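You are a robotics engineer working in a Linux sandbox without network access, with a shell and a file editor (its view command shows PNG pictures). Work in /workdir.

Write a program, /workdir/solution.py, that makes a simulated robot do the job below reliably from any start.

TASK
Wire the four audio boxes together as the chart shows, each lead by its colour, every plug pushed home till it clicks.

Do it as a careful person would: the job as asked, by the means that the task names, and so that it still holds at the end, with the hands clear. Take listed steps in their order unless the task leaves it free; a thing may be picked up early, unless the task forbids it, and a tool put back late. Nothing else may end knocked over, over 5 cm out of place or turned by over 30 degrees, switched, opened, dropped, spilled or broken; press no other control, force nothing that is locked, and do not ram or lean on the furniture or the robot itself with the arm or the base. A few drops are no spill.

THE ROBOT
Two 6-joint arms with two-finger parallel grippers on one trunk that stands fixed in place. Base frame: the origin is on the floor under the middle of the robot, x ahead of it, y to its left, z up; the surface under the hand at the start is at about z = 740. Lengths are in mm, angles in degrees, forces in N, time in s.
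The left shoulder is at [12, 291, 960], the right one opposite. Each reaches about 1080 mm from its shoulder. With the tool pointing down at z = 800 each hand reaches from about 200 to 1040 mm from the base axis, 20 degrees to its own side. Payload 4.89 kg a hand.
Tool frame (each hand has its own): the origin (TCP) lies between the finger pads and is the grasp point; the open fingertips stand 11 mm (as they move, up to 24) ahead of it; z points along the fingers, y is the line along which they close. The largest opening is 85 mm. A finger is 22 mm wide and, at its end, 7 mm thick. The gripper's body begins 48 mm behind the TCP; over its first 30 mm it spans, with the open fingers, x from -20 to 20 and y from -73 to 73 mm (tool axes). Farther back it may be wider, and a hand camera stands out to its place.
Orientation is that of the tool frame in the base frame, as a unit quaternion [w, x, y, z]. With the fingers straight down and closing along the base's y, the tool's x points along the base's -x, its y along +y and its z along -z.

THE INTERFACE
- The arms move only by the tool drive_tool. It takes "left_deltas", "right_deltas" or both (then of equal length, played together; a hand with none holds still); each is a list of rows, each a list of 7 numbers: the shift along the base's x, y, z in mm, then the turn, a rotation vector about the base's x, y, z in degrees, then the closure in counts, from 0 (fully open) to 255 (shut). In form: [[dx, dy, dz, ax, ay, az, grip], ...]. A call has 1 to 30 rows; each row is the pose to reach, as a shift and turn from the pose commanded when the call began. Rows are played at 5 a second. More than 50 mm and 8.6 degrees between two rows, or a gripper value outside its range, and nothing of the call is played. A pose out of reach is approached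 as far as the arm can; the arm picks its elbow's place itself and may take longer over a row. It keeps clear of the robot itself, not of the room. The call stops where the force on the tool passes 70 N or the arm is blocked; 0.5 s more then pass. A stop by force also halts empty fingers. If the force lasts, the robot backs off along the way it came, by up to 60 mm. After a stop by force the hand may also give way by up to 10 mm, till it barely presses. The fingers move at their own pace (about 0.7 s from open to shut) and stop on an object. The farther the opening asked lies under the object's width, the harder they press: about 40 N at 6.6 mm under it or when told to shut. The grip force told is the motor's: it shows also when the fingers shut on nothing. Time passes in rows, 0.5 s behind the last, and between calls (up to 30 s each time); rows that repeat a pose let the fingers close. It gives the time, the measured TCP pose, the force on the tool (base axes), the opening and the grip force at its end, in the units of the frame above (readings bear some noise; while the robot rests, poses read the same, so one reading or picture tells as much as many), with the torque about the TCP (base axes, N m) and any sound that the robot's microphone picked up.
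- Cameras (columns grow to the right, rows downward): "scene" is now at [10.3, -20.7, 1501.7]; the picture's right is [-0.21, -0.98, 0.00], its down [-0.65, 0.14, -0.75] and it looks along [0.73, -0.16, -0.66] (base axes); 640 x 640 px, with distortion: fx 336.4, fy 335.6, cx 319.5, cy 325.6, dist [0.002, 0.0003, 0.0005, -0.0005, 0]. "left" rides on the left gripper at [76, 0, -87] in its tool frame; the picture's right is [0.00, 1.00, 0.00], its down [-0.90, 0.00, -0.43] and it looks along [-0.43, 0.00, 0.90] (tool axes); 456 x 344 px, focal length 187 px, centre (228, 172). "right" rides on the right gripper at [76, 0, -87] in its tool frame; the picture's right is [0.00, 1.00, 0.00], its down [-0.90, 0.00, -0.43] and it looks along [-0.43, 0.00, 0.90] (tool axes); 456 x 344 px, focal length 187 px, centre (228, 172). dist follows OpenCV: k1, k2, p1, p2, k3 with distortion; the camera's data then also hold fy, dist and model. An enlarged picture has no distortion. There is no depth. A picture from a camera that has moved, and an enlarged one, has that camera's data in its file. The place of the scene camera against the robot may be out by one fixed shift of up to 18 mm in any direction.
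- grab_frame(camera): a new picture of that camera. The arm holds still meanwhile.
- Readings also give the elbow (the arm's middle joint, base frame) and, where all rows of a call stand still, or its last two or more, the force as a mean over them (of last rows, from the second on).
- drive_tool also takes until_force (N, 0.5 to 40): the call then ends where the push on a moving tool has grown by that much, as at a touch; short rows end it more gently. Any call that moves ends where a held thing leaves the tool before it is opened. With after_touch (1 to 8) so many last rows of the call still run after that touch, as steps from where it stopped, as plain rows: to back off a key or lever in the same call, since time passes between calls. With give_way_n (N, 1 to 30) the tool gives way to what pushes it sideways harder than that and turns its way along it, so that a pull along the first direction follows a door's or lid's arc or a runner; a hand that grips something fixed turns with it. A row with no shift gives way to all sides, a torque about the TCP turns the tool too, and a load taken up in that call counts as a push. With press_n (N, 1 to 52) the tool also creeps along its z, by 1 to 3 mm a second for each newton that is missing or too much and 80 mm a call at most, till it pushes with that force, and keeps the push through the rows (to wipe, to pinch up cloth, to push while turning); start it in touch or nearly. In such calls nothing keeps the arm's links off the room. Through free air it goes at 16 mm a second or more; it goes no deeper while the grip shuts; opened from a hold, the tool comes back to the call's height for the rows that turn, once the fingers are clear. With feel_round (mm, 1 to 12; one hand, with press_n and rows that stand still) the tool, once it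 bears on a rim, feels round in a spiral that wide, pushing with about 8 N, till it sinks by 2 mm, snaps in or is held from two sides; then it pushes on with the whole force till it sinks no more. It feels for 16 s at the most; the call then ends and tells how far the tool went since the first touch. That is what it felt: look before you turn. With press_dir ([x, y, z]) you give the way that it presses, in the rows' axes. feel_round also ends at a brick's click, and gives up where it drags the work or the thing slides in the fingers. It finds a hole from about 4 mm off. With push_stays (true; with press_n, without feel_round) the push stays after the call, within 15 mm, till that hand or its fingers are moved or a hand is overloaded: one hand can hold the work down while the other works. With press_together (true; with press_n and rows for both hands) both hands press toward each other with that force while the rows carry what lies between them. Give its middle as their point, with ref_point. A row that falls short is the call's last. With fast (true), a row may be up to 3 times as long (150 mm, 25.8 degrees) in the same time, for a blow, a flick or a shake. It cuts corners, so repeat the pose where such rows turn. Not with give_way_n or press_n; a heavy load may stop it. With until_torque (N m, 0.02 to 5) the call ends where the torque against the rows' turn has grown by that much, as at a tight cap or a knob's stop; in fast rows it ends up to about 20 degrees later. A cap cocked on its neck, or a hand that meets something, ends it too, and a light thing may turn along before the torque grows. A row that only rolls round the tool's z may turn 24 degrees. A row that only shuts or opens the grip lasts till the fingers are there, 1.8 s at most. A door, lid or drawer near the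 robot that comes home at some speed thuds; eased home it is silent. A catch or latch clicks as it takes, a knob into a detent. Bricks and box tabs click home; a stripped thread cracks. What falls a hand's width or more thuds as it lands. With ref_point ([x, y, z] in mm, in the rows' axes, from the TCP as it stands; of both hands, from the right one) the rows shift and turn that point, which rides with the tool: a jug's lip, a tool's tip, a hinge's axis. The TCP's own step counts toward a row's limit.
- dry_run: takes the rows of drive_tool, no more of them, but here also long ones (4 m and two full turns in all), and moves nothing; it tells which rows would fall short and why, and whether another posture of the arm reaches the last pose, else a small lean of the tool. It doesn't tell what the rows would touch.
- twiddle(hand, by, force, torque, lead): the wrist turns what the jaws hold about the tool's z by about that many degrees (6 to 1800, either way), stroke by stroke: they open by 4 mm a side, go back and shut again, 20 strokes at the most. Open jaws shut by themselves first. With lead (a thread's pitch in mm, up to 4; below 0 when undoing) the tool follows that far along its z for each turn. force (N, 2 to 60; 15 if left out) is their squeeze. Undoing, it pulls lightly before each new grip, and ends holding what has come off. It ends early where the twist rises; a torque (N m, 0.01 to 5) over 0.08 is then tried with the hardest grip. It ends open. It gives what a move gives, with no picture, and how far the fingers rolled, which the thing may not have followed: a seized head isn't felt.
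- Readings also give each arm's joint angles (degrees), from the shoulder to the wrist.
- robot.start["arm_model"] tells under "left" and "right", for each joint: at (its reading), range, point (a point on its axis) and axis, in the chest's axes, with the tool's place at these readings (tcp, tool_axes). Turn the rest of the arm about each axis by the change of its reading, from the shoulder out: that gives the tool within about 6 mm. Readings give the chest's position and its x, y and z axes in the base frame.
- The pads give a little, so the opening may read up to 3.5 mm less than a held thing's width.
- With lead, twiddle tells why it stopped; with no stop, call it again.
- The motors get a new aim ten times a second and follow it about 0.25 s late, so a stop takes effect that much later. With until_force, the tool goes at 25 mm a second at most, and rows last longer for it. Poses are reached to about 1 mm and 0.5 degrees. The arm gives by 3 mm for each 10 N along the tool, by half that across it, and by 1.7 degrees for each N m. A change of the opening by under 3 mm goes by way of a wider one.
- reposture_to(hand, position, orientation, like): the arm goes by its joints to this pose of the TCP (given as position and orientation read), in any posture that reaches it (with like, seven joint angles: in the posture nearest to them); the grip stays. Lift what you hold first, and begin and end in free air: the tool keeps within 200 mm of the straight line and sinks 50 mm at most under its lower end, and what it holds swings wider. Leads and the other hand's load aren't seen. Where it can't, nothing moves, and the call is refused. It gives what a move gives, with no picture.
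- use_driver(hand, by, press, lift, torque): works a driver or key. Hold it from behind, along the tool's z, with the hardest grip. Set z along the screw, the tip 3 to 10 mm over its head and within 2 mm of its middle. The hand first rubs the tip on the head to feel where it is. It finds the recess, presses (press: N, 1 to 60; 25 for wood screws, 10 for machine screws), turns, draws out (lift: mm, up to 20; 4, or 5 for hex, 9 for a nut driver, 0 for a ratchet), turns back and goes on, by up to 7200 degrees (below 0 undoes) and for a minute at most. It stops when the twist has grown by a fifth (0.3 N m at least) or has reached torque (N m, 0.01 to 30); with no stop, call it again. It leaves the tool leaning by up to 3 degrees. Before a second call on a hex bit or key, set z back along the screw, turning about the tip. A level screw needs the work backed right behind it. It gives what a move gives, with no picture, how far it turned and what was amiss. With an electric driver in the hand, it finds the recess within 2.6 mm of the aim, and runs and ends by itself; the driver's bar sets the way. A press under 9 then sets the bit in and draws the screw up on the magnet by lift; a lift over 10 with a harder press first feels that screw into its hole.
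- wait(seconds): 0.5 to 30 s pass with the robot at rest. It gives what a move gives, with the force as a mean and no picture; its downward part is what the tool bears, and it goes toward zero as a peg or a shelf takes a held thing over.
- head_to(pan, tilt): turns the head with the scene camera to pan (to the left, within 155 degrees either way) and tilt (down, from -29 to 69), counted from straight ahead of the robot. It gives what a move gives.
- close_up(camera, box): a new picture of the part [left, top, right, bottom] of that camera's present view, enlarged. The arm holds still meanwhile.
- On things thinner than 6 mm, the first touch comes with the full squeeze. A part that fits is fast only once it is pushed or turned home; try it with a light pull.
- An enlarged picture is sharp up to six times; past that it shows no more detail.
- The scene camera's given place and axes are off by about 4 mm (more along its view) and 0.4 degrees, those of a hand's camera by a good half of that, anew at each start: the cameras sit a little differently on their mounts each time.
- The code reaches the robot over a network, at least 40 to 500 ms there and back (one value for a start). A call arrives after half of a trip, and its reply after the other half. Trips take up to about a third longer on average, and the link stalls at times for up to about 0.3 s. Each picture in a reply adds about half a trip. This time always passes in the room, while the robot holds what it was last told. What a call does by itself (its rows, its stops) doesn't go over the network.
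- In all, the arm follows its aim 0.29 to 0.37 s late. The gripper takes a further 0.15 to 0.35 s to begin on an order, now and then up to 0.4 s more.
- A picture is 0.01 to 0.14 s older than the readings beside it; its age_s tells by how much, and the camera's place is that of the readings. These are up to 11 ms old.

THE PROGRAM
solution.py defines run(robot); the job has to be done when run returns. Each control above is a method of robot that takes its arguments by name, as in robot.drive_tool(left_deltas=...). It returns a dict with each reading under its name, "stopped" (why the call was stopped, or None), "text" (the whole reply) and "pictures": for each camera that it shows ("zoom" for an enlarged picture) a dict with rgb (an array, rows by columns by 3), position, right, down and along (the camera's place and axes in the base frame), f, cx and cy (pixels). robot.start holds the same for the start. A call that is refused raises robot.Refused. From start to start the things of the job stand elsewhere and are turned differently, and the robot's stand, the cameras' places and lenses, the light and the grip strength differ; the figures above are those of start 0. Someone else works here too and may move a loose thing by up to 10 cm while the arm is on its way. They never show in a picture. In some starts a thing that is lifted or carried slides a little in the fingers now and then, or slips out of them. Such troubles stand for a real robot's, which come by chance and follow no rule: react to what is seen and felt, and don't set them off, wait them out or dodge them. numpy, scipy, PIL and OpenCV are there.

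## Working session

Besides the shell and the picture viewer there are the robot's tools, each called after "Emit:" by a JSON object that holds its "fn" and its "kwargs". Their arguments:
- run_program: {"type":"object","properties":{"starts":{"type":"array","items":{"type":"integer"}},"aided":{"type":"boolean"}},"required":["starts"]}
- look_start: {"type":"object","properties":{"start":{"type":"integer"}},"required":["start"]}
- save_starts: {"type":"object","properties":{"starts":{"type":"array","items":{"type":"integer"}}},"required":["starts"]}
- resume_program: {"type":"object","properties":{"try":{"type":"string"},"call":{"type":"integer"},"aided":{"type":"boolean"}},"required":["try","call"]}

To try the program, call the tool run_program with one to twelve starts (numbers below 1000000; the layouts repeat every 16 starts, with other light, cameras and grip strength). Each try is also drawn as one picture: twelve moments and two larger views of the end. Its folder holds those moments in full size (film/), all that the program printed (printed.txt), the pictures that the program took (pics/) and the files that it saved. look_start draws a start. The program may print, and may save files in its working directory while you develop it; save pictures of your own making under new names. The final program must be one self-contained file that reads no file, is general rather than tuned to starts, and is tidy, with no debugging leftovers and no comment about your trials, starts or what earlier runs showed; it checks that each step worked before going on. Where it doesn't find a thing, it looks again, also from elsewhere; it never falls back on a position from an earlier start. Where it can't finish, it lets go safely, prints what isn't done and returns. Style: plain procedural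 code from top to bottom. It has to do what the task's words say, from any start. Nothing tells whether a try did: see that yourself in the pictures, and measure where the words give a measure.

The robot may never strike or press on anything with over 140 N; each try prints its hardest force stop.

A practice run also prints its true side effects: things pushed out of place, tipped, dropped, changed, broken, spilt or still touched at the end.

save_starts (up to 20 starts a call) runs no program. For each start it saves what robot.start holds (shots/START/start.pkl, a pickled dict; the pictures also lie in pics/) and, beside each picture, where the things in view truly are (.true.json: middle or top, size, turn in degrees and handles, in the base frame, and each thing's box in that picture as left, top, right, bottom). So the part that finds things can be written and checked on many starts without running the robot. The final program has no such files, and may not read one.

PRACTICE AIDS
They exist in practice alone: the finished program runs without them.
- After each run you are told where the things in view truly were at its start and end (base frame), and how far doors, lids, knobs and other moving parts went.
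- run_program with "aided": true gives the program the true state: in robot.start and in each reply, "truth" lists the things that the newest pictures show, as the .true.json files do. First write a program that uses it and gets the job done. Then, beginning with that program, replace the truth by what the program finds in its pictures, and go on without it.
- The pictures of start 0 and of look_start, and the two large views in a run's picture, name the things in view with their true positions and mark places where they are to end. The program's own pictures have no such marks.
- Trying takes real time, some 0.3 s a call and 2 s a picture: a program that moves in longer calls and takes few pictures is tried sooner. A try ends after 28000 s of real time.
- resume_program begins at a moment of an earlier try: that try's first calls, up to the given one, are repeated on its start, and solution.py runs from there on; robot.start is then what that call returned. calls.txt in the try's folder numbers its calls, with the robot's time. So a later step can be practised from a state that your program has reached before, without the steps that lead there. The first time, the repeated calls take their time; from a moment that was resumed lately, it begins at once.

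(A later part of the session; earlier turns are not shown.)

Emit:
{"fn": "run_program", "kwargs": {"starts": [65,66,67,69,70,71,72,73,74,75,78,79]}}

```text
start 65: the program crashed; ended at 158 s after 91 calls; force stops 0; side effects: none; picture: runs/018_start65/film.png
truly, at the start (base frame, mm): white signal lead middle [690.0, -83.0, 744.0]; white jack plug middle [797.0, -72.0, 746.0], turned -95.0 degrees; white jack plug middle [792.0, -116.0, 746.0], turned -98.0 degrees; red signal lead middle [821.0, 75.0, 743.0]; red jack plug middle [911.0, 14.0, 746.0], turned -136.0 degrees; red jack plug middle [879.0, -16.0, 746.0], turned -136.0 degrees; white signal lead middle [569.0, -120.0, 744.0]; white jack plug middle [646.0, -191.0, 746.0], turned -144.0 degrees; white jack plug middle [618.0, -216.0, 746.0], turned -144.0 degrees; red signal lead middle [653.0, -58.0, 745.0]; red jack plug middle [729.0, -137.0, 747.0], turned -144.0 degrees; red jack plug middle [690.0, -157.0, 747.0], turned -149.0 degrees; yellow power lead middle [441.0, -316.0, 742.0]; yellow power plug middle [546.0, -366.0, 746.0], turned -126.0 degrees; yellow power plug middle [520.0, -402.0, 746.0], turned -126.0 degrees; yellow power lead middle [583.0, -191.0, 742.0]
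truly, at the end (base frame, mm): white signal lead middle [690.0, -83.0, 744.0]; white jack plug middle [797.0, -72.0, 746.0], turned -95.0 degrees; white jack plug middle [792.0, -116.0, 746.0], turned -98.0 degrees; red signal lead middle [821.0, 75.0, 743.0]; red jack plug middle [911.0, 14.0, 746.0], turned -136.0 degrees; red jack plug middle [879.0, -16.0, 746.0], turned -136.0 degrees; white signal lead middle [683.0, -126.0, 753.0]; white jack plug middle [795.0, -208.0, 766.0], turned -135.0 degrees; white jack plug middle [612.0, -225.0, 747.0], turned 178.0 degrees; red signal lead middle [653.0, -58.0, 745.0]; red jack plug middle [729.0, -137.0, 747.0], turned -144.0 degrees; red jack plug middle [691.0, -157.0, 747.0], turned -149.0 degrees; yellow power lead middle [441.0, -316.0, 742.0]; yellow power plug middle [546.0, -366.0, 746.0], turned -126.0 degrees; yellow power plug middle [520.0, -402.0, 746.0], turned -126.0 degrees; yellow power lead middle [583.0, -191.0, 743.0]
Traceback (most recent call last):
  File "solution.py", line 1517, in run
    reason = wire_boxes(job)
  File "solution.py", line 1494, in wire_boxes
    work_on(job, *step)
    ~~~~~~~^^^^^^^^^^^^
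  File "solution.py", line 1454, in work_on
    draw_out(job, hand, plug, socket)
    ~~~~~~~~^^^^^^^^^^^^^^^^^^^^^^^^^
  File "solution.py", line 1213, in draw_out
    drive(job, hand, parked * [overhead(job, hand, place)] + [within_reach(job, hand, place, axes)], opening=24, rest=2)
                     ~~~~~~~^~~~~~~~~~~~~~~~~~~~~~~~~~~~~~
TypeError: can't multiply sequence by non-int of type 'numpy.bool'

start 66: the program crashed; ended at 479 s after 253 calls; force stops 0; side effects: none; picture: runs/018_start66/film.png
truly, at the start (base frame, mm): white signal lead middle [797.0, 38.0, 743.0]; white jack plug middle [860.0, -49.0, 746.0], turned -156.0 degrees; white jack plug middle [819.0, -67.0, 746.0], turned -156.0 degrees; red signal lead middle [891.0, 147.0, 743.0]; red jack plug middle [945.0, 54.0, 746.0], turned -162.0 degrees; red jack plug middle [903.0, 40.0, 746.0], turned -162.0 degrees; white signal lead middle [617.0, -146.0, 743.0]; white jack plug middle [706.0, -206.0, 746.0], turned -136.0 degrees; white jack plug middle [675.0, -236.0, 746.0], turned -136.0 degrees; red signal lead middle [724.0, -62.0, 743.0]; red jack plug middle [797.0, -142.0, 746.0], turned -150.0 degrees; red jack plug middle [759.0, -164.0, 746.0], turned -150.0 degrees; yellow power lead middle [405.0, -287.0, 742.0]; yellow power plug middle [520.0, -305.0, 746.0], turned -109.0 degrees; yellow power plug middle [506.0, -346.0, 746.0], turned -109.0 degrees; yellow power lead middle [544.0, -82.0, 743.0]
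truly, at the end (base frame, mm): white signal lead middle [855.0, -8.0, 755.0]; white jack plug middle [969.0, -38.0, 766.0], turned -135.0 degrees; white jack plug middle [882.0, -123.0, 766.0], turned -135.0 degrees; red signal lead middle [860.0, 9.0, 750.0]; red jack plug middle [943.0, -63.0, 766.0], turned -135.0 degrees; red jack plug middle [949.0, -16.0, 747.0], turned -92.0 degrees; white signal lead middle [617.0, -146.0, 743.0]; white jack plug middle [706.0, -206.0, 746.0], turned -136.0 degrees; white jack plug middle [675.0, -236.0, 746.0], turned -136.0 degrees; red signal lead middle [682.0, -184.0, 759.0]; red jack plug middle [806.0, -200.0, 766.0], turned -135.0 degrees; red jack plug middle [697.0, -308.0, 766.0], turned -135.0 degrees; yellow power lead middle [541.0, -279.0, 753.0]; yellow power lead middle [544.0, -83.0, 743.0]; yellow power plug middle [635.0, -154.0, 746.0], turned -139.0 degrees; yellow power plug middle [602.0, -184.0, 746.0], turned -139.0 degrees
Traceback (most recent call last):
  File "solution.py", line 1517, in run
    reason = wire_boxes(job)
  File "solution.py", line 1494, in wire_boxes
    work_on(job, *step)
    ~~~~~~~^^^^^^^^^^^^
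  File "solution.py", line 1454, in work_on
    draw_out(job, hand, plug, socket)
    ~~~~~~~~^^^^^^^^^^^^^^^^^^^^^^^^^
  File "solution.py", line 1213, in draw_out
    drive(job, hand, parked * [overhead(job, hand, place)] + [within_reach(job, hand, place, axes)], opening=24, rest=2)
                     ~~~~~~~^~~~~~~~~~~~~~~~~~~~~~~~~~~~~~
TypeError: can't multiply sequence by non-int of type 'numpy.bool'

start 67: the program crashed; ended at 177 s after 111 calls; force stops 0; side effects: none; picture: runs/018_start67/film.png
truly, at the start (base frame, mm): white signal lead middle [760.0, -34.0, 743.0]; white jack plug middle [844.0, -100.0, 746.0], turned -140.0 degrees; white jack plug middle [810.0, -128.0, 746.0], turned -140.0 degrees; red signal lead middle [838.0, 42.0, 743.0]; red jack plug middle [906.0, -41.0, 746.0], turned -152.0 degrees; red jack plug middle [867.0, -62.0, 746.0], turned -152.0 degrees; white signal lead middle [619.0, -208.0, 744.0]; white jack plug middle [707.0, -277.0, 746.0], turned -139.0 degrees; white jack plug middle [666.0, -298.0, 747.0], turned -138.0 degrees; red signal lead middle [718.0, -116.0, 743.0]; red jack plug middle [773.0, -209.0, 746.0], turned -161.0 degrees; red jack plug middle [731.0, -223.0, 746.0], turned -161.0 degrees; yellow power lead middle [485.0, -367.0, 742.0]; yellow power plug middle [563.0, -453.0, 746.0], turned -149.0 degrees; yellow power plug middle [525.0, -476.0, 746.0], turned -149.0 degrees; yellow power lead middle [554.0, -214.0, 744.0]
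truly, at the end (base frame, mm): white signal lead middle [760.0, -34.0, 743.0]; white jack plug middle [844.0, -100.0, 746.0], turned -140.0 degrees; white jack plug middle [810.0, -128.0, 746.0], turned -140.0 degrees; red signal lead middle [838.0, 42.0, 743.0]; red jack plug middle [906.0, -41.0, 746.0], turned -152.0 degrees; red jack plug middle [867.0, -62.0, 746.0], turned -152.0 degrees; white signal lead middle [624.0, -236.0, 746.0]; white jack plug middle [724.0, -256.0, 747.0], turned 81.0 degrees; white jack plug middle [707.0, -293.0, 747.0], turned 46.0 degrees; red signal lead middle [718.0, -116.0, 743.0]; red jack plug middle [773.0, -209.0, 746.0], turned -161.0 degrees; red jack plug middle [731.0, -223.0, 746.0], turned -161.0 degrees; yellow power lead middle [485.0, -367.0, 742.0]; yellow power plug middle [563.0, -453.0, 746.0], turned -149.0 degrees; yellow power plug middle [525.0, -476.0, 746.0], turned -149.0 degrees; yellow power lead middle [614.0, -300.0, 754.0]
Traceback (most recent call last):
  File "solution.py", line 1517, in run
    reason = wire_boxes(job)
  File "solution.py", line 1494, in wire_boxes
    work_on(job, *step)
    ~~~~~~~^^^^^^^^^^^^
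  File "solution.py", line 1454, in work_on
    draw_out(job, hand, plug, socket)
    ~~~~~~~~^^^^^^^^^^^^^^^^^^^^^^^^^
  File "solution.py", line 1213, in draw_out
    drive(job, hand, parked * [overhead(job, hand, place)] + [within_reach(job, hand, place, axes)], opening=24, rest=2)
                     ~~~~~~~^~~~~~~~~~~~~~~~~~~~~~~~~~~~~~
TypeError: can't multiply sequence by non-int of type 'numpy.bool'

start 69: the program crashed; ended at 429 s after 236 calls; force stops 0; side effects: none; picture: runs/018_start69/film.png
truly, at the start (base frame, mm): white signal lead middle [752.0, 41.0, 743.0]; white jack plug middle [842.0, -14.0, 747.0], turned -134.0 degrees; white jack plug middle [814.0, -48.0, 746.0], turned -132.0 degrees; red signal lead middle [795.0, 44.0, 744.0]; red jack plug middle [902.0, 55.0, 746.0], turned -96.0 degrees; red jack plug middle [898.0, 10.0, 746.0], turned -96.0 degrees; white signal lead middle [631.0, -96.0, 743.0]; white jack plug middle [701.0, -178.0, 746.0], turned -151.0 degrees; white jack plug middle [662.0, -199.0, 746.0], turned -151.0 degrees; red signal lead middle [689.0, -30.0, 743.0]; red jack plug middle [762.0, -109.0, 746.0], turned -149.0 degrees; red jack plug middle [724.0, -132.0, 746.0], turned -149.0 degrees; yellow power lead middle [434.0, -313.0, 742.0]; yellow power plug middle [550.0, -324.0, 746.0], turned -106.0 degrees; yellow power plug middle [538.0, -366.0, 746.0], turned -106.0 degrees; yellow power lead middle [565.0, -227.0, 742.0]
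truly, at the end (base frame, mm): white signal lead middle [771.0, -18.0, 745.0]; white jack plug middle [786.0, -123.0, 747.0], turned 180.0 degrees; white jack plug middle [825.0, -97.0, 747.0], turned -135.0 degrees; red signal lead middle [828.0, -28.0, 751.0]; red jack plug middle [936.0, -45.0, 766.0], turned -139.0 degrees; red jack plug middle [857.0, -149.0, 766.0], turned -135.0 degrees; white signal lead middle [631.0, -97.0, 743.0]; white jack plug middle [701.0, -178.0, 747.0], turned -151.0 degrees; white jack plug middle [662.0, -199.0, 746.0], turned -151.0 degrees; red signal lead middle [682.0, -185.0, 756.0]; red jack plug middle [806.0, -199.0, 766.0], turned -135.0 degrees; red jack plug middle [697.0, -308.0, 766.0], turned -135.0 degrees; yellow power lead middle [544.0, -290.0, 754.0]; yellow power plug middle [664.0, -327.0, 766.0], turned -135.0 degrees; yellow power plug middle [578.0, -413.0, 767.0], turned -136.0 degrees; yellow power lead middle [565.0, -227.0, 742.0]
Traceback (most recent call last):
  File "solution.py", line 1517, in run
    reason = wire_boxes(job)
  File "solution.py", line 1494, in wire_boxes
    work_on(job, *step)
    ~~~~~~~^^^^^^^^^^^^
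  File "solution.py", line 1454, in work_on
    draw_out(job, hand, plug, socket)
    ~~~~~~~~^^^^^^^^^^^^^^^^^^^^^^^^^
  File "solution.py", line 1213, in draw_out
    drive(job, hand, parked * [overhead(job, hand, place)] + [within_reach(job, hand, place, axes)], opening=24, rest=2)
                     ~~~~~~~^~~~~~~~~~~~~~~~~~~~~~~~~~~~~~
TypeError: can't multiply sequence by non-int of type 'numpy.bool'

start 70: the program crashed; ended at 648 s after 360 calls; force stops 0; side effects: none; picture: runs/018_start70/film.png
truly, at the start (base frame, mm): white signal lead middle [616.0, 22.0, 743.0]; white jack plug middle [717.0, -15.0, 746.0], turned -122.0 degrees; white jack plug middle [693.0, -52.0, 746.0], turned -122.0 degrees; red signal lead middle [682.0, 137.0, 743.0]; red jack plug middle [773.0, 80.0, 746.0], turned -134.0 degrees; red jack plug middle [743.0, 49.0, 746.0], turned -134.0 degrees; white signal lead middle [534.0, -100.0, 743.0]; white jack plug middle [605.0, -181.0, 746.0], turned -151.0 degrees; white jack plug middle [567.0, -202.0, 746.0], turned -151.0 degrees; red signal lead middle [575.0, -30.0, 743.0]; red jack plug middle [669.0, -83.0, 746.0], turned -132.0 degrees; red jack plug middle [640.0, -116.0, 746.0], turned -131.0 degrees; yellow power lead middle [268.0, -203.0, 742.0]; yellow power plug middle [384.0, -215.0, 746.0], turned -107.0 degrees; yellow power plug middle [371.0, -257.0, 746.0], turned -107.0 degrees; yellow power lead middle [425.0, -138.0, 742.0]
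truly, at the end (base frame, mm): white signal lead middle [747.0, 26.0, 755.0]; white jack plug middle [861.0, -2.0, 766.0], turned -135.0 degrees; white jack plug middle [776.0, -88.0, 766.0], turned -135.0 degrees; red signal lead middle [750.0, 65.0, 750.0]; red jack plug middle [836.0, -28.0, 766.0], turned -135.0 degrees; red jack plug middle [721.0, -31.0, 747.0], turned -167.0 degrees; white signal lead middle [595.0, -135.0, 755.0]; white jack plug middle [725.0, -138.0, 766.0], turned -134.0 degrees; white jack plug middle [616.0, -247.0, 766.0], turned -135.0 degrees; red signal lead middle [579.0, -147.0, 754.0]; red jack plug middle [700.0, -164.0, 766.0], turned -135.0 degrees; red jack plug middle [591.0, -273.0, 766.0], turned -135.0 degrees; yellow power lead middle [438.0, -244.0, 753.0]; yellow power plug middle [558.0, -291.0, 766.0], turned -135.0 degrees; yellow power plug middle [461.0, -367.0, 766.0], turned -141.0 degrees; yellow power lead middle [539.0, -181.0, 754.0]
Traceback (most recent call last):
  File "solution.py", line 1517, in run
    reason = wire_boxes(job)
  File "solution.py", line 1494, in wire_boxes
    work_on(job, *step)
    ~~~~~~~^^^^^^^^^^^^
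  File "solution.py", line 1454, in work_on
    draw_out(job, hand, plug, socket)
    ~~~~~~~~^^^^^^^^^^^^^^^^^^^^^^^^^
  File "solution.py", line 1213, in draw_out
    drive(job, hand, parked * [overhead(job, hand, place)] + [within_reach(job, hand, place, axes)], opening=24, rest=2)
                     ~~~~~~~^~~~~~~~~~~~~~~~~~~~~~~~~~~~~~
TypeError: can't multiply sequence by non-int of type 'numpy.bool'

start 71: the program crashed; ended at 434 s after 202 calls; force stops 0; side effects: none; picture: runs/018_start71/film.png
truly, at the start (base frame, mm): white signal lead middle [665.0, -101.0, 743.0]; white jack plug middle [767.0, -132.0, 746.0], turned -119.0 degrees; white jack plug middle [746.0, -170.0, 746.0], turned -119.0 degrees; red signal lead middle [831.0, 16.0, 743.0]; red jack plug middle [906.0, -62.0, 746.0], turned -148.0 degrees; red jack plug middle [868.0, -85.0, 746.0], turned -148.0 degrees; white signal lead middle [529.0, -206.0, 743.0]; white jack plug middle [629.0, -244.0, 746.0], turned -123.0 degrees; white jack plug middle [605.0, -281.0, 746.0], turned -123.0 degrees; red signal lead middle [651.0, -170.0, 743.0]; red jack plug middle [741.0, -229.0, 746.0], turned -135.0 degrees; red jack plug middle [710.0, -260.0, 746.0], turned -135.0 degrees; yellow power lead middle [362.0, -349.0, 742.0]; yellow power plug middle [471.0, -391.0, 746.0], turned -122.0 degrees; yellow power plug middle [447.0, -428.0, 746.0], turned -122.0 degrees; yellow power lead middle [494.0, -350.0, 742.0]
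truly, at the end (base frame, mm): white signal lead middle [818.0, -112.0, 755.0]; white jack plug middle [935.0, -133.0, 766.0], turned -132.0 degrees; white jack plug middle [847.0, -229.0, 766.0], turned -135.0 degrees; red signal lead middle [824.0, -91.0, 749.0]; red jack plug middle [911.0, -159.0, 766.0], turned -132.0 degrees; red jack plug middle [909.0, -126.0, 746.0], turned -96.0 degrees; white signal lead middle [672.0, -258.0, 755.0]; white jack plug middle [796.0, -279.0, 766.0], turned -135.0 degrees; white jack plug middle [682.0, -379.0, 766.0], turned -135.0 degrees; red signal lead middle [651.0, -170.0, 743.0]; red jack plug middle [741.0, -229.0, 746.0], turned -135.0 degrees; red jack plug middle [710.0, -260.0, 746.0], turned -135.0 degrees; yellow power lead middle [362.0, -349.0, 742.0]; yellow power lead middle [494.0, -350.0, 742.0]; yellow power plug middle [603.0, -389.0, 746.0], turned -120.0 degrees; silver converter middle [967.0, -186.0, 767.0], turned -132.0 degrees
Traceback (most recent call last):
  File "solution.py", line 1517, in run
    reason = wire_boxes(job)
  File "solution.py", line 1494, in wire_boxes
    work_on(job, *step)
    ~~~~~~~^^^^^^^^^^^^
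  File "solution.py", line 1454, in work_on
    draw_out(job, hand, plug, socket)
    ~~~~~~~~^^^^^^^^^^^^^^^^^^^^^^^^^
  File "solution.py", line 1213, in draw_out
    drive(job, hand, parked * [overhead(job, hand, place)] + [within_reach(job, hand, place, axes)], opening=24, rest=2)
                     ~~~~~~~^~~~~~~~~~~~~~~~~~~~~~~~~~~~~~
TypeError: can't multiply sequence by non-int of type 'numpy.bool'

start 72: the program crashed; ended at 145 s after 87 calls; force stops 0; side effects: none; picture: runs/018_start72/film.png
truly, at the start (base frame, mm): white signal lead middle [745.0, 28.0, 743.0]; white jack plug middle [834.0, -31.0, 746.0], turned -135.0 degrees; white jack plug middle [803.0, -62.0, 746.0], turned -135.0 degrees; red signal lead middle [800.0, 124.0, 743.0]; red jack plug middle [882.0, 53.0, 746.0], turned -143.0 degrees; red jack plug middle [847.0, 27.0, 746.0], turned -143.0 degrees; white signal lead middle [584.0, -118.0, 744.0]; white jack plug middle [676.0, -175.0, 746.0], turned -134.0 degrees; white jack plug middle [644.0, -206.0, 746.0], turned -137.0 degrees; red signal lead middle [654.0, -37.0, 743.0]; red jack plug middle [749.0, -88.0, 746.0], turned -130.0 degrees; red jack plug middle [721.0, -121.0, 746.0], turned -130.0 degrees; yellow power lead middle [499.0, -284.0, 742.0]; yellow power plug middle [567.0, -378.0, 746.0], turned -155.0 degrees; yellow power plug middle [528.0, -397.0, 746.0], turned -155.0 degrees; yellow power lead middle [589.0, -159.0, 744.0]
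truly, at the end (base frame, mm): white signal lead middle [745.0, 28.0, 743.0]; white jack plug middle [834.0, -31.0, 746.0], turned -135.0 degrees; white jack plug middle [803.0, -62.0, 746.0], turned -135.0 degrees; red signal lead middle [800.0, 124.0, 743.0]; red jack plug middle [882.0, 53.0, 746.0], turned -143.0 degrees; red jack plug middle [847.0, 27.0, 746.0], turned -143.0 degrees; white signal lead middle [700.0, -106.0, 752.0]; white jack plug middle [818.0, -161.0, 766.0], turned -132.0 degrees; white jack plug middle [672.0, -223.0, 747.0], turned -176.0 degrees; red signal lead middle [654.0, -37.0, 743.0]; red jack plug middle [749.0, -88.0, 746.0], turned -130.0 degrees; red jack plug middle [721.0, -121.0, 746.0], turned -130.0 degrees; yellow power lead middle [499.0, -284.0, 742.0]; yellow power plug middle [567.0, -378.0, 746.0], turned -155.0 degrees; yellow power plug middle [528.0, -397.0, 746.0], turned -155.0 degrees; yellow power lead middle [672.0, -144.0, 749.0]
Traceback (most recent call last):
  File "solution.py", line 1517, in run
    reason = wire_boxes(job)
  File "solution.py", line 1494, in wire_boxes
    work_on(job, *step)
    ~~~~~~~^^^^^^^^^^^^
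  File "solution.py", line 1454, in work_on
    draw_out(job, hand, plug, socket)
    ~~~~~~~~^^^^^^^^^^^^^^^^^^^^^^^^^
  File "solution.py", line 1213, in draw_out
    drive(job, hand, parked * [overhead(job, hand, place)] + [within_reach(job, hand, place, axes)], opening=24, rest=2)
                     ~~~~~~~^~~~~~~~~~~~~~~~~~~~~~~~~~~~~~
TypeError: can't multiply sequence by non-int of type 'numpy.bool'

start 73: the program ran to its end; ended at 722 s after 397 calls; force stops 0; side effects: none; picture: runs/018_start73/film.png
truly, at the start (base frame, mm): white signal lead middle [741.0, 74.0, 743.0]; white jack plug middle [816.0, -2.0, 746.0], turned -147.0 degrees; white jack plug middle [779.0, -26.0, 746.0], turned -147.0 degrees; red signal lead middle [815.0, 167.0, 743.0]; red jack plug middle [882.0, 83.0, 746.0], turned -153.0 degrees; red jack plug middle [843.0, 63.0, 746.0], turned -153.0 degrees; white signal lead middle [575.0, -22.0, 743.0]; white jack plug middle [642.0, -107.0, 746.0], turned -154.0 degrees; white jack plug middle [602.0, -126.0, 746.0], turned -154.0 degrees; red signal lead middle [639.0, 21.0, 743.0]; red jack plug middle [733.0, -32.0, 746.0], turned -131.0 degrees; red jack plug middle [703.0, -65.0, 746.0], turned -131.0 degrees; yellow power lead middle [376.0, -268.0, 742.0]; yellow power plug middle [492.0, -274.0, 746.0], turned -104.0 degrees; yellow power plug middle [481.0, -317.0, 746.0], turned -104.0 degrees; yellow power lead middle [523.0, -179.0, 742.0]
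truly, at the end (base frame, mm): white signal lead middle [817.0, 28.0, 755.0]; white jack plug middle [932.0, 7.0, 766.0], turned -137.0 degrees; white jack plug middle [848.0, -88.0, 766.0], turned -135.0 degrees; red signal lead middle [793.0, 6.0, 753.0]; red jack plug middle [906.0, -18.0, 766.0], turned -137.0 degrees; red jack plug middle [822.0, -113.0, 766.0], turned -135.0 degrees; white signal lead middle [668.0, -132.0, 754.0]; white jack plug middle [797.0, -139.0, 766.0], turned -135.0 degrees; white jack plug middle [687.0, -248.0, 766.0], turned -135.0 degrees; red signal lead middle [654.0, -145.0, 755.0]; red jack plug middle [771.0, -164.0, 766.0], turned -135.0 degrees; red jack plug middle [662.0, -273.0, 766.0], turned -135.0 degrees; yellow power lead middle [509.0, -254.0, 755.0]; yellow power plug middle [629.0, -291.0, 766.0], turned -135.0 degrees; yellow power plug middle [543.0, -377.0, 767.0], turned -135.0 degrees; yellow power lead middle [586.0, -198.0, 754.0]
All twelve plugs have clicked and are seen home.

start 74: the program crashed; ended at 127 s after 86 calls; force stops 0; side effects: none; picture: runs/018_start74/film.png
truly, at the start (base frame, mm): white signal lead middle [765.0, -16.0, 743.0]; white jack plug middle [860.0, -66.0, 746.0], turned -130.0 degrees; white jack plug middle [831.0, -100.0, 746.0], turned -130.0 degrees; red signal lead middle [826.0, 19.0, 743.0]; red jack plug middle [931.0, -3.0, 746.0], turned -114.0 degrees; red jack plug middle [913.0, -44.0, 746.0], turned -114.0 degrees; white signal lead middle [637.0, -135.0, 743.0]; white jack plug middle [729.0, -190.0, 746.0], turned -133.0 degrees; white jack plug middle [699.0, -223.0, 746.0], turned -133.0 degrees; red signal lead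 middle [719.0, -127.0, 743.0]; red jack plug middle [822.0, -159.0, 746.0], turned -119.0 degrees; red jack plug middle [800.0, -198.0, 746.0], turned -119.0 degrees; yellow power lead middle [504.0, -245.0, 755.0]; yellow power plug middle [571.0, -339.0, 746.0], turned -156.0 degrees; yellow power plug middle [533.0, -353.0, 746.0], turned -157.0 degrees; yellow power lead middle [566.0, -204.0, 742.0]
truly, at the end (base frame, mm): white signal lead middle [765.0, -16.0, 743.0]; white jack plug middle [860.0, -66.0, 746.0], turned -130.0 degrees; white jack plug middle [831.0, -100.0, 746.0], turned -130.0 degrees; red signal lead middle [826.0, 19.0, 743.0]; red jack plug middle [931.0, -3.0, 746.0], turned -114.0 degrees; red jack plug middle [913.0, -44.0, 746.0], turned -114.0 degrees; white signal lead middle [637.0, -135.0, 743.0]; white jack plug middle [729.0, -190.0, 746.0], turned -133.0 degrees; white jack plug middle [699.0, -223.0, 746.0], turned -133.0 degrees; red signal lead middle [754.0, -157.0, 749.0]; red jack plug middle [841.0, -234.0, 766.0], turned -135.0 degrees; red jack plug middle [817.0, -220.0, 746.0], turned -115.0 degrees; yellow power lead middle [504.0, -245.0, 755.0]; yellow power plug middle [571.0, -339.0, 746.0], turned -156.0 degrees; yellow power plug middle [533.0, -353.0, 746.0], turned -157.0 degrees; yellow power lead middle [566.0, -204.0, 742.0]
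Traceback (most recent call last):
  File "solution.py", line 1517, in run
    reason = wire_boxes(job)
  File "solution.py", line 1494, in wire_boxes
    work_on(job, *step)
    ~~~~~~~^^^^^^^^^^^^
  File "solution.py", line 1454, in work_on
    draw_out(job, hand, plug, socket)
    ~~~~~~~~^^^^^^^^^^^^^^^^^^^^^^^^^
  File "solution.py", line 1213, in draw_out
    drive(job, hand, parked * [overhead(job, hand, place)] + [within_reach(job, hand, place, axes)], opening=24, rest=2)
                     ~~~~~~~^~~~~~~~~~~~~~~~~~~~~~~~~~~~~~
TypeError: can't multiply sequence by non-int of type 'numpy.bool'

start 75: the program crashed; ended at 342 s after 200 calls; force stops 0; side effects: none; picture: runs/018_start75/film.png
truly, at the start (base frame, mm): white signal lead middle [713.0, 38.0, 744.0]; white jack plug middle [806.0, -15.0, 746.0], turned -130.0 degrees; white jack plug middle [776.0, -49.0, 746.0], turned -132.0 degrees; red signal lead middle [767.0, 108.0, 743.0]; red jack plug middle [866.0, 66.0, 746.0], turned -125.0 degrees; red jack plug middle [840.0, 30.0, 746.0], turned -125.0 degrees; white signal lead middle [553.0, -39.0, 743.0]; white jack plug middle [642.0, -99.0, 746.0], turned -136.0 degrees; white jack plug middle [610.0, -130.0, 746.0], turned -136.0 degrees; red signal lead middle [677.0, 13.0, 744.0]; red jack plug middle [741.0, -72.0, 747.0], turned -154.0 degrees; red jack plug middle [700.0, -94.0, 746.0], turned -158.0 degrees; yellow power lead middle [420.0, -152.0, 744.0]; yellow power plug middle [488.0, -242.0, 746.0], turned -154.0 degrees; yellow power plug middle [453.0, -267.0, 746.0], turned -151.0 degrees; yellow power lead middle [437.0, -123.0, 744.0]
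truly, at the end (base frame, mm): white signal lead middle [758.0, 2.0, 751.0]; white jack plug middle [847.0, -88.0, 766.0], turned -135.0 degrees; white jack plug middle [778.0, -77.0, 747.0], turned -138.0 degrees; red signal lead middle [780.0, 5.0, 757.0]; red jack plug middle [894.0, -10.0, 766.0], turned -132.0 degrees; red jack plug middle [821.0, -112.0, 766.0], turned -135.0 degrees; white signal lead middle [673.0, -124.0, 756.0]; white jack plug middle [795.0, -138.0, 766.0], turned -135.0 degrees; white jack plug middle [687.0, -248.0, 766.0], turned -135.0 degrees; red signal lead middle [695.0, 10.0, 744.0]; red jack plug middle [746.0, -89.0, 747.0], turned -163.0 degrees; red jack plug middle [699.0, -94.0, 747.0], turned -157.0 degrees; yellow power lead middle [420.0, -152.0, 744.0]; yellow power plug middle [488.0, -242.0, 746.0], turned -154.0 degrees; yellow power plug middle [453.0, -267.0, 746.0], turned -151.0 degrees; yellow power lead middle [437.0, -123.0, 744.0]
Traceback (most recent call last):
  File "solution.py", line 1517, in run
    reason = wire_boxes(job)
  File "solution.py", line 1494, in wire_boxes
    work_on(job, *step)
    ~~~~~~~^^^^^^^^^^^^
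  File "solution.py", line 1454, in work_on
    draw_out(job, hand, plug, socket)
    ~~~~~~~~^^^^^^^^^^^^^^^^^^^^^^^^^
  File "solution.py", line 1213, in draw_out
    drive(job, hand, parked * [overhead(job, hand, place)] + [within_reach(job, hand, place, axes)], opening=24, rest=2)
                     ~~~~~~~^~~~~~~~~~~~~~~~~~~~~~~~~~~~~~
TypeError: can't multiply sequence by non-int of type 'numpy.bool'

start 78: the program crashed; ended at 139 s after 86 calls; force stops 0; side effects: none; picture: runs/018_start78/film.png
truly, at the start (base frame, mm): white signal lead middle [654.0, 5.0, 743.0]; white jack plug middle [733.0, -68.0, 746.0], turned -145.0 degrees; white jack plug middle [697.0, -94.0, 746.0], turned -145.0 degrees; red signal lead middle [756.0, 83.0, 743.0]; red jack plug middle [846.0, 24.0, 746.0], turned -135.0 degrees; red jack plug middle [815.0, -7.0, 746.0], turned -135.0 degrees; white signal lead middle [523.0, -154.0, 743.0]; white jack plug middle [600.0, -229.0, 746.0], turned -146.0 degrees; white jack plug middle [563.0, -254.0, 746.0], turned -146.0 degrees; red signal lead middle [537.0, -76.0, 743.0]; red jack plug middle [626.0, -137.0, 746.0], turned -136.0 degrees; red jack plug middle [595.0, -167.0, 746.0], turned -136.0 degrees; yellow power lead middle [348.0, -334.0, 742.0]; yellow power plug middle [462.0, -357.0, 746.0], turned -112.0 degrees; yellow power plug middle [445.0, -397.0, 746.0], turned -112.0 degrees; yellow power lead middle [406.0, -224.0, 742.0]
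truly, at the end (base frame, mm): white signal lead middle [654.0, 5.0, 743.0]; white jack plug middle [733.0, -68.0, 746.0], turned -145.0 degrees; white jack plug middle [697.0, -94.0, 746.0], turned -145.0 degrees; red signal lead middle [756.0, 83.0, 743.0]; red jack plug middle [846.0, 24.0, 746.0], turned -135.0 degrees; red jack plug middle [815.0, -7.0, 746.0], turned -135.0 degrees; white signal lead middle [523.0, -154.0, 743.0]; white jack plug middle [600.0, -229.0, 746.0], turned -146.0 degrees; white jack plug middle [563.0, -254.0, 746.0], turned -146.0 degrees; red signal lead middle [602.0, -129.0, 749.0]; red jack plug middle [682.0, -215.0, 766.0], turned -137.0 degrees; red jack plug middle [614.0, -228.0, 746.0], turned -152.0 degrees; yellow power lead middle [348.0, -334.0, 742.0]; yellow power plug middle [462.0, -357.0, 746.0], turned -112.0 degrees; yellow power plug middle [445.0, -397.0, 746.0], turned -112.0 degrees; yellow power lead middle [406.0, -224.0, 742.0]
Traceback (most recent call last):
  File "solution.py", line 1517, in run
    reason = wire_boxes(job)
  File "solution.py", line 1494, in wire_boxes
    work_on(job, *step)
    ~~~~~~~^^^^^^^^^^^^
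  File "solution.py", line 1454, in work_on
    draw_out(job, hand, plug, socket)
    ~~~~~~~~^^^^^^^^^^^^^^^^^^^^^^^^^
  File "solution.py", line 1213, in draw_out
    drive(job, hand, parked * [overhead(job, hand, place)] + [within_reach(job, hand, place, axes)], opening=24, rest=2)
                     ~~~~~~~^~~~~~~~~~~~~~~~~~~~~~~~~~~~~~
TypeError: can't multiply sequence by non-int of type 'numpy.bool'

start 79: the program crashed; ended at 745 s after 373 calls; force stops 0; side effects: none; picture: runs/018_start79/film.png
truly, at the start (base frame, mm): white signal lead middle [735.0, -113.0, 743.0]; white jack plug middle [840.0, -135.0, 746.0], turned -113.0 degrees; white jack plug middle [821.0, -175.0, 746.0], turned -117.0 degrees; red signal lead middle [840.0, -32.0, 743.0]; red jack plug middle [943.0, -64.0, 746.0], turned -119.0 degrees; red jack plug middle [921.0, -103.0, 746.0], turned -119.0 degrees; white signal lead middle [601.0, -225.0, 745.0]; white jack plug middle [697.0, -253.0, 748.0], turned 80.0 degrees; white jack plug middle [679.0, -295.0, 746.0], turned 43.0 degrees; red signal lead middle [651.0, -199.0, 747.0]; red jack plug middle [755.0, -211.0, 747.0], turned 88.0 degrees; red jack plug middle [741.0, -247.0, 747.0], turned 57.0 degrees; yellow power lead middle [446.0, -374.0, 742.0]; yellow power plug middle [559.0, -402.0, 746.0], turned -115.0 degrees; yellow power plug middle [540.0, -442.0, 746.0], turned -115.0 degrees; yellow power lead middle [516.0, -295.0, 742.0]
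truly, at the end (base frame, mm): white signal lead middle [892.0, -104.0, 755.0]; white jack plug middle [1004.0, -144.0, 766.0], turned -135.0 degrees; white jack plug middle [912.0, -217.0, 766.0], turned -137.0 degrees; red signal lead middle [894.0, -88.0, 751.0]; red jack plug middle [978.0, -168.0, 766.0], turned -136.0 degrees; red jack plug middle [951.0, -155.0, 747.0], turned -119.0 degrees; white signal lead middle [748.0, -271.0, 759.0]; white jack plug middle [859.0, -266.0, 766.0], turned 43.0 degrees; white jack plug middle [759.0, -389.0, 766.0], turned 45.0 degrees; red signal lead middle [723.0, -297.0, 764.0]; red jack plug middle [733.0, -414.0, 766.0], turned 45.0 degrees; yellow power lead middle [580.0, -396.0, 752.0]; yellow power plug middle [700.0, -432.0, 766.0], turned -135.0 degrees; yellow power plug middle [613.0, -519.0, 765.0], turned -135.0 degrees; yellow power lead middle [656.0, -331.0, 756.0]; yellow power plug middle [800.0, -308.0, 766.0], turned -137.0 degrees
Traceback (most recent call last):
  File "solution.py", line 1517, in run
    reason = wire_boxes(job)
  File "solution.py", line 1494, in wire_boxes
    work_on(job, *step)
    ~~~~~~~^^^^^^^^^^^^
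  File "solution.py", line 1454, in work_on
    draw_out(job, hand, plug, socket)
    ~~~~~~~~^^^^^^^^^^^^^^^^^^^^^^^^^
  File "solution.py", line 1213, in draw_out
    drive(job, hand, parked * [overhead(job, hand, place)] + [within_reach(job, hand, place, axes)], opening=24, rest=2)
                     ~~~~~~~^~~~~~~~~~~~~~~~~~~~~~~~~~~~~~
TypeError: can't multiply sequence by non-int of type 'numpy.bool'
```

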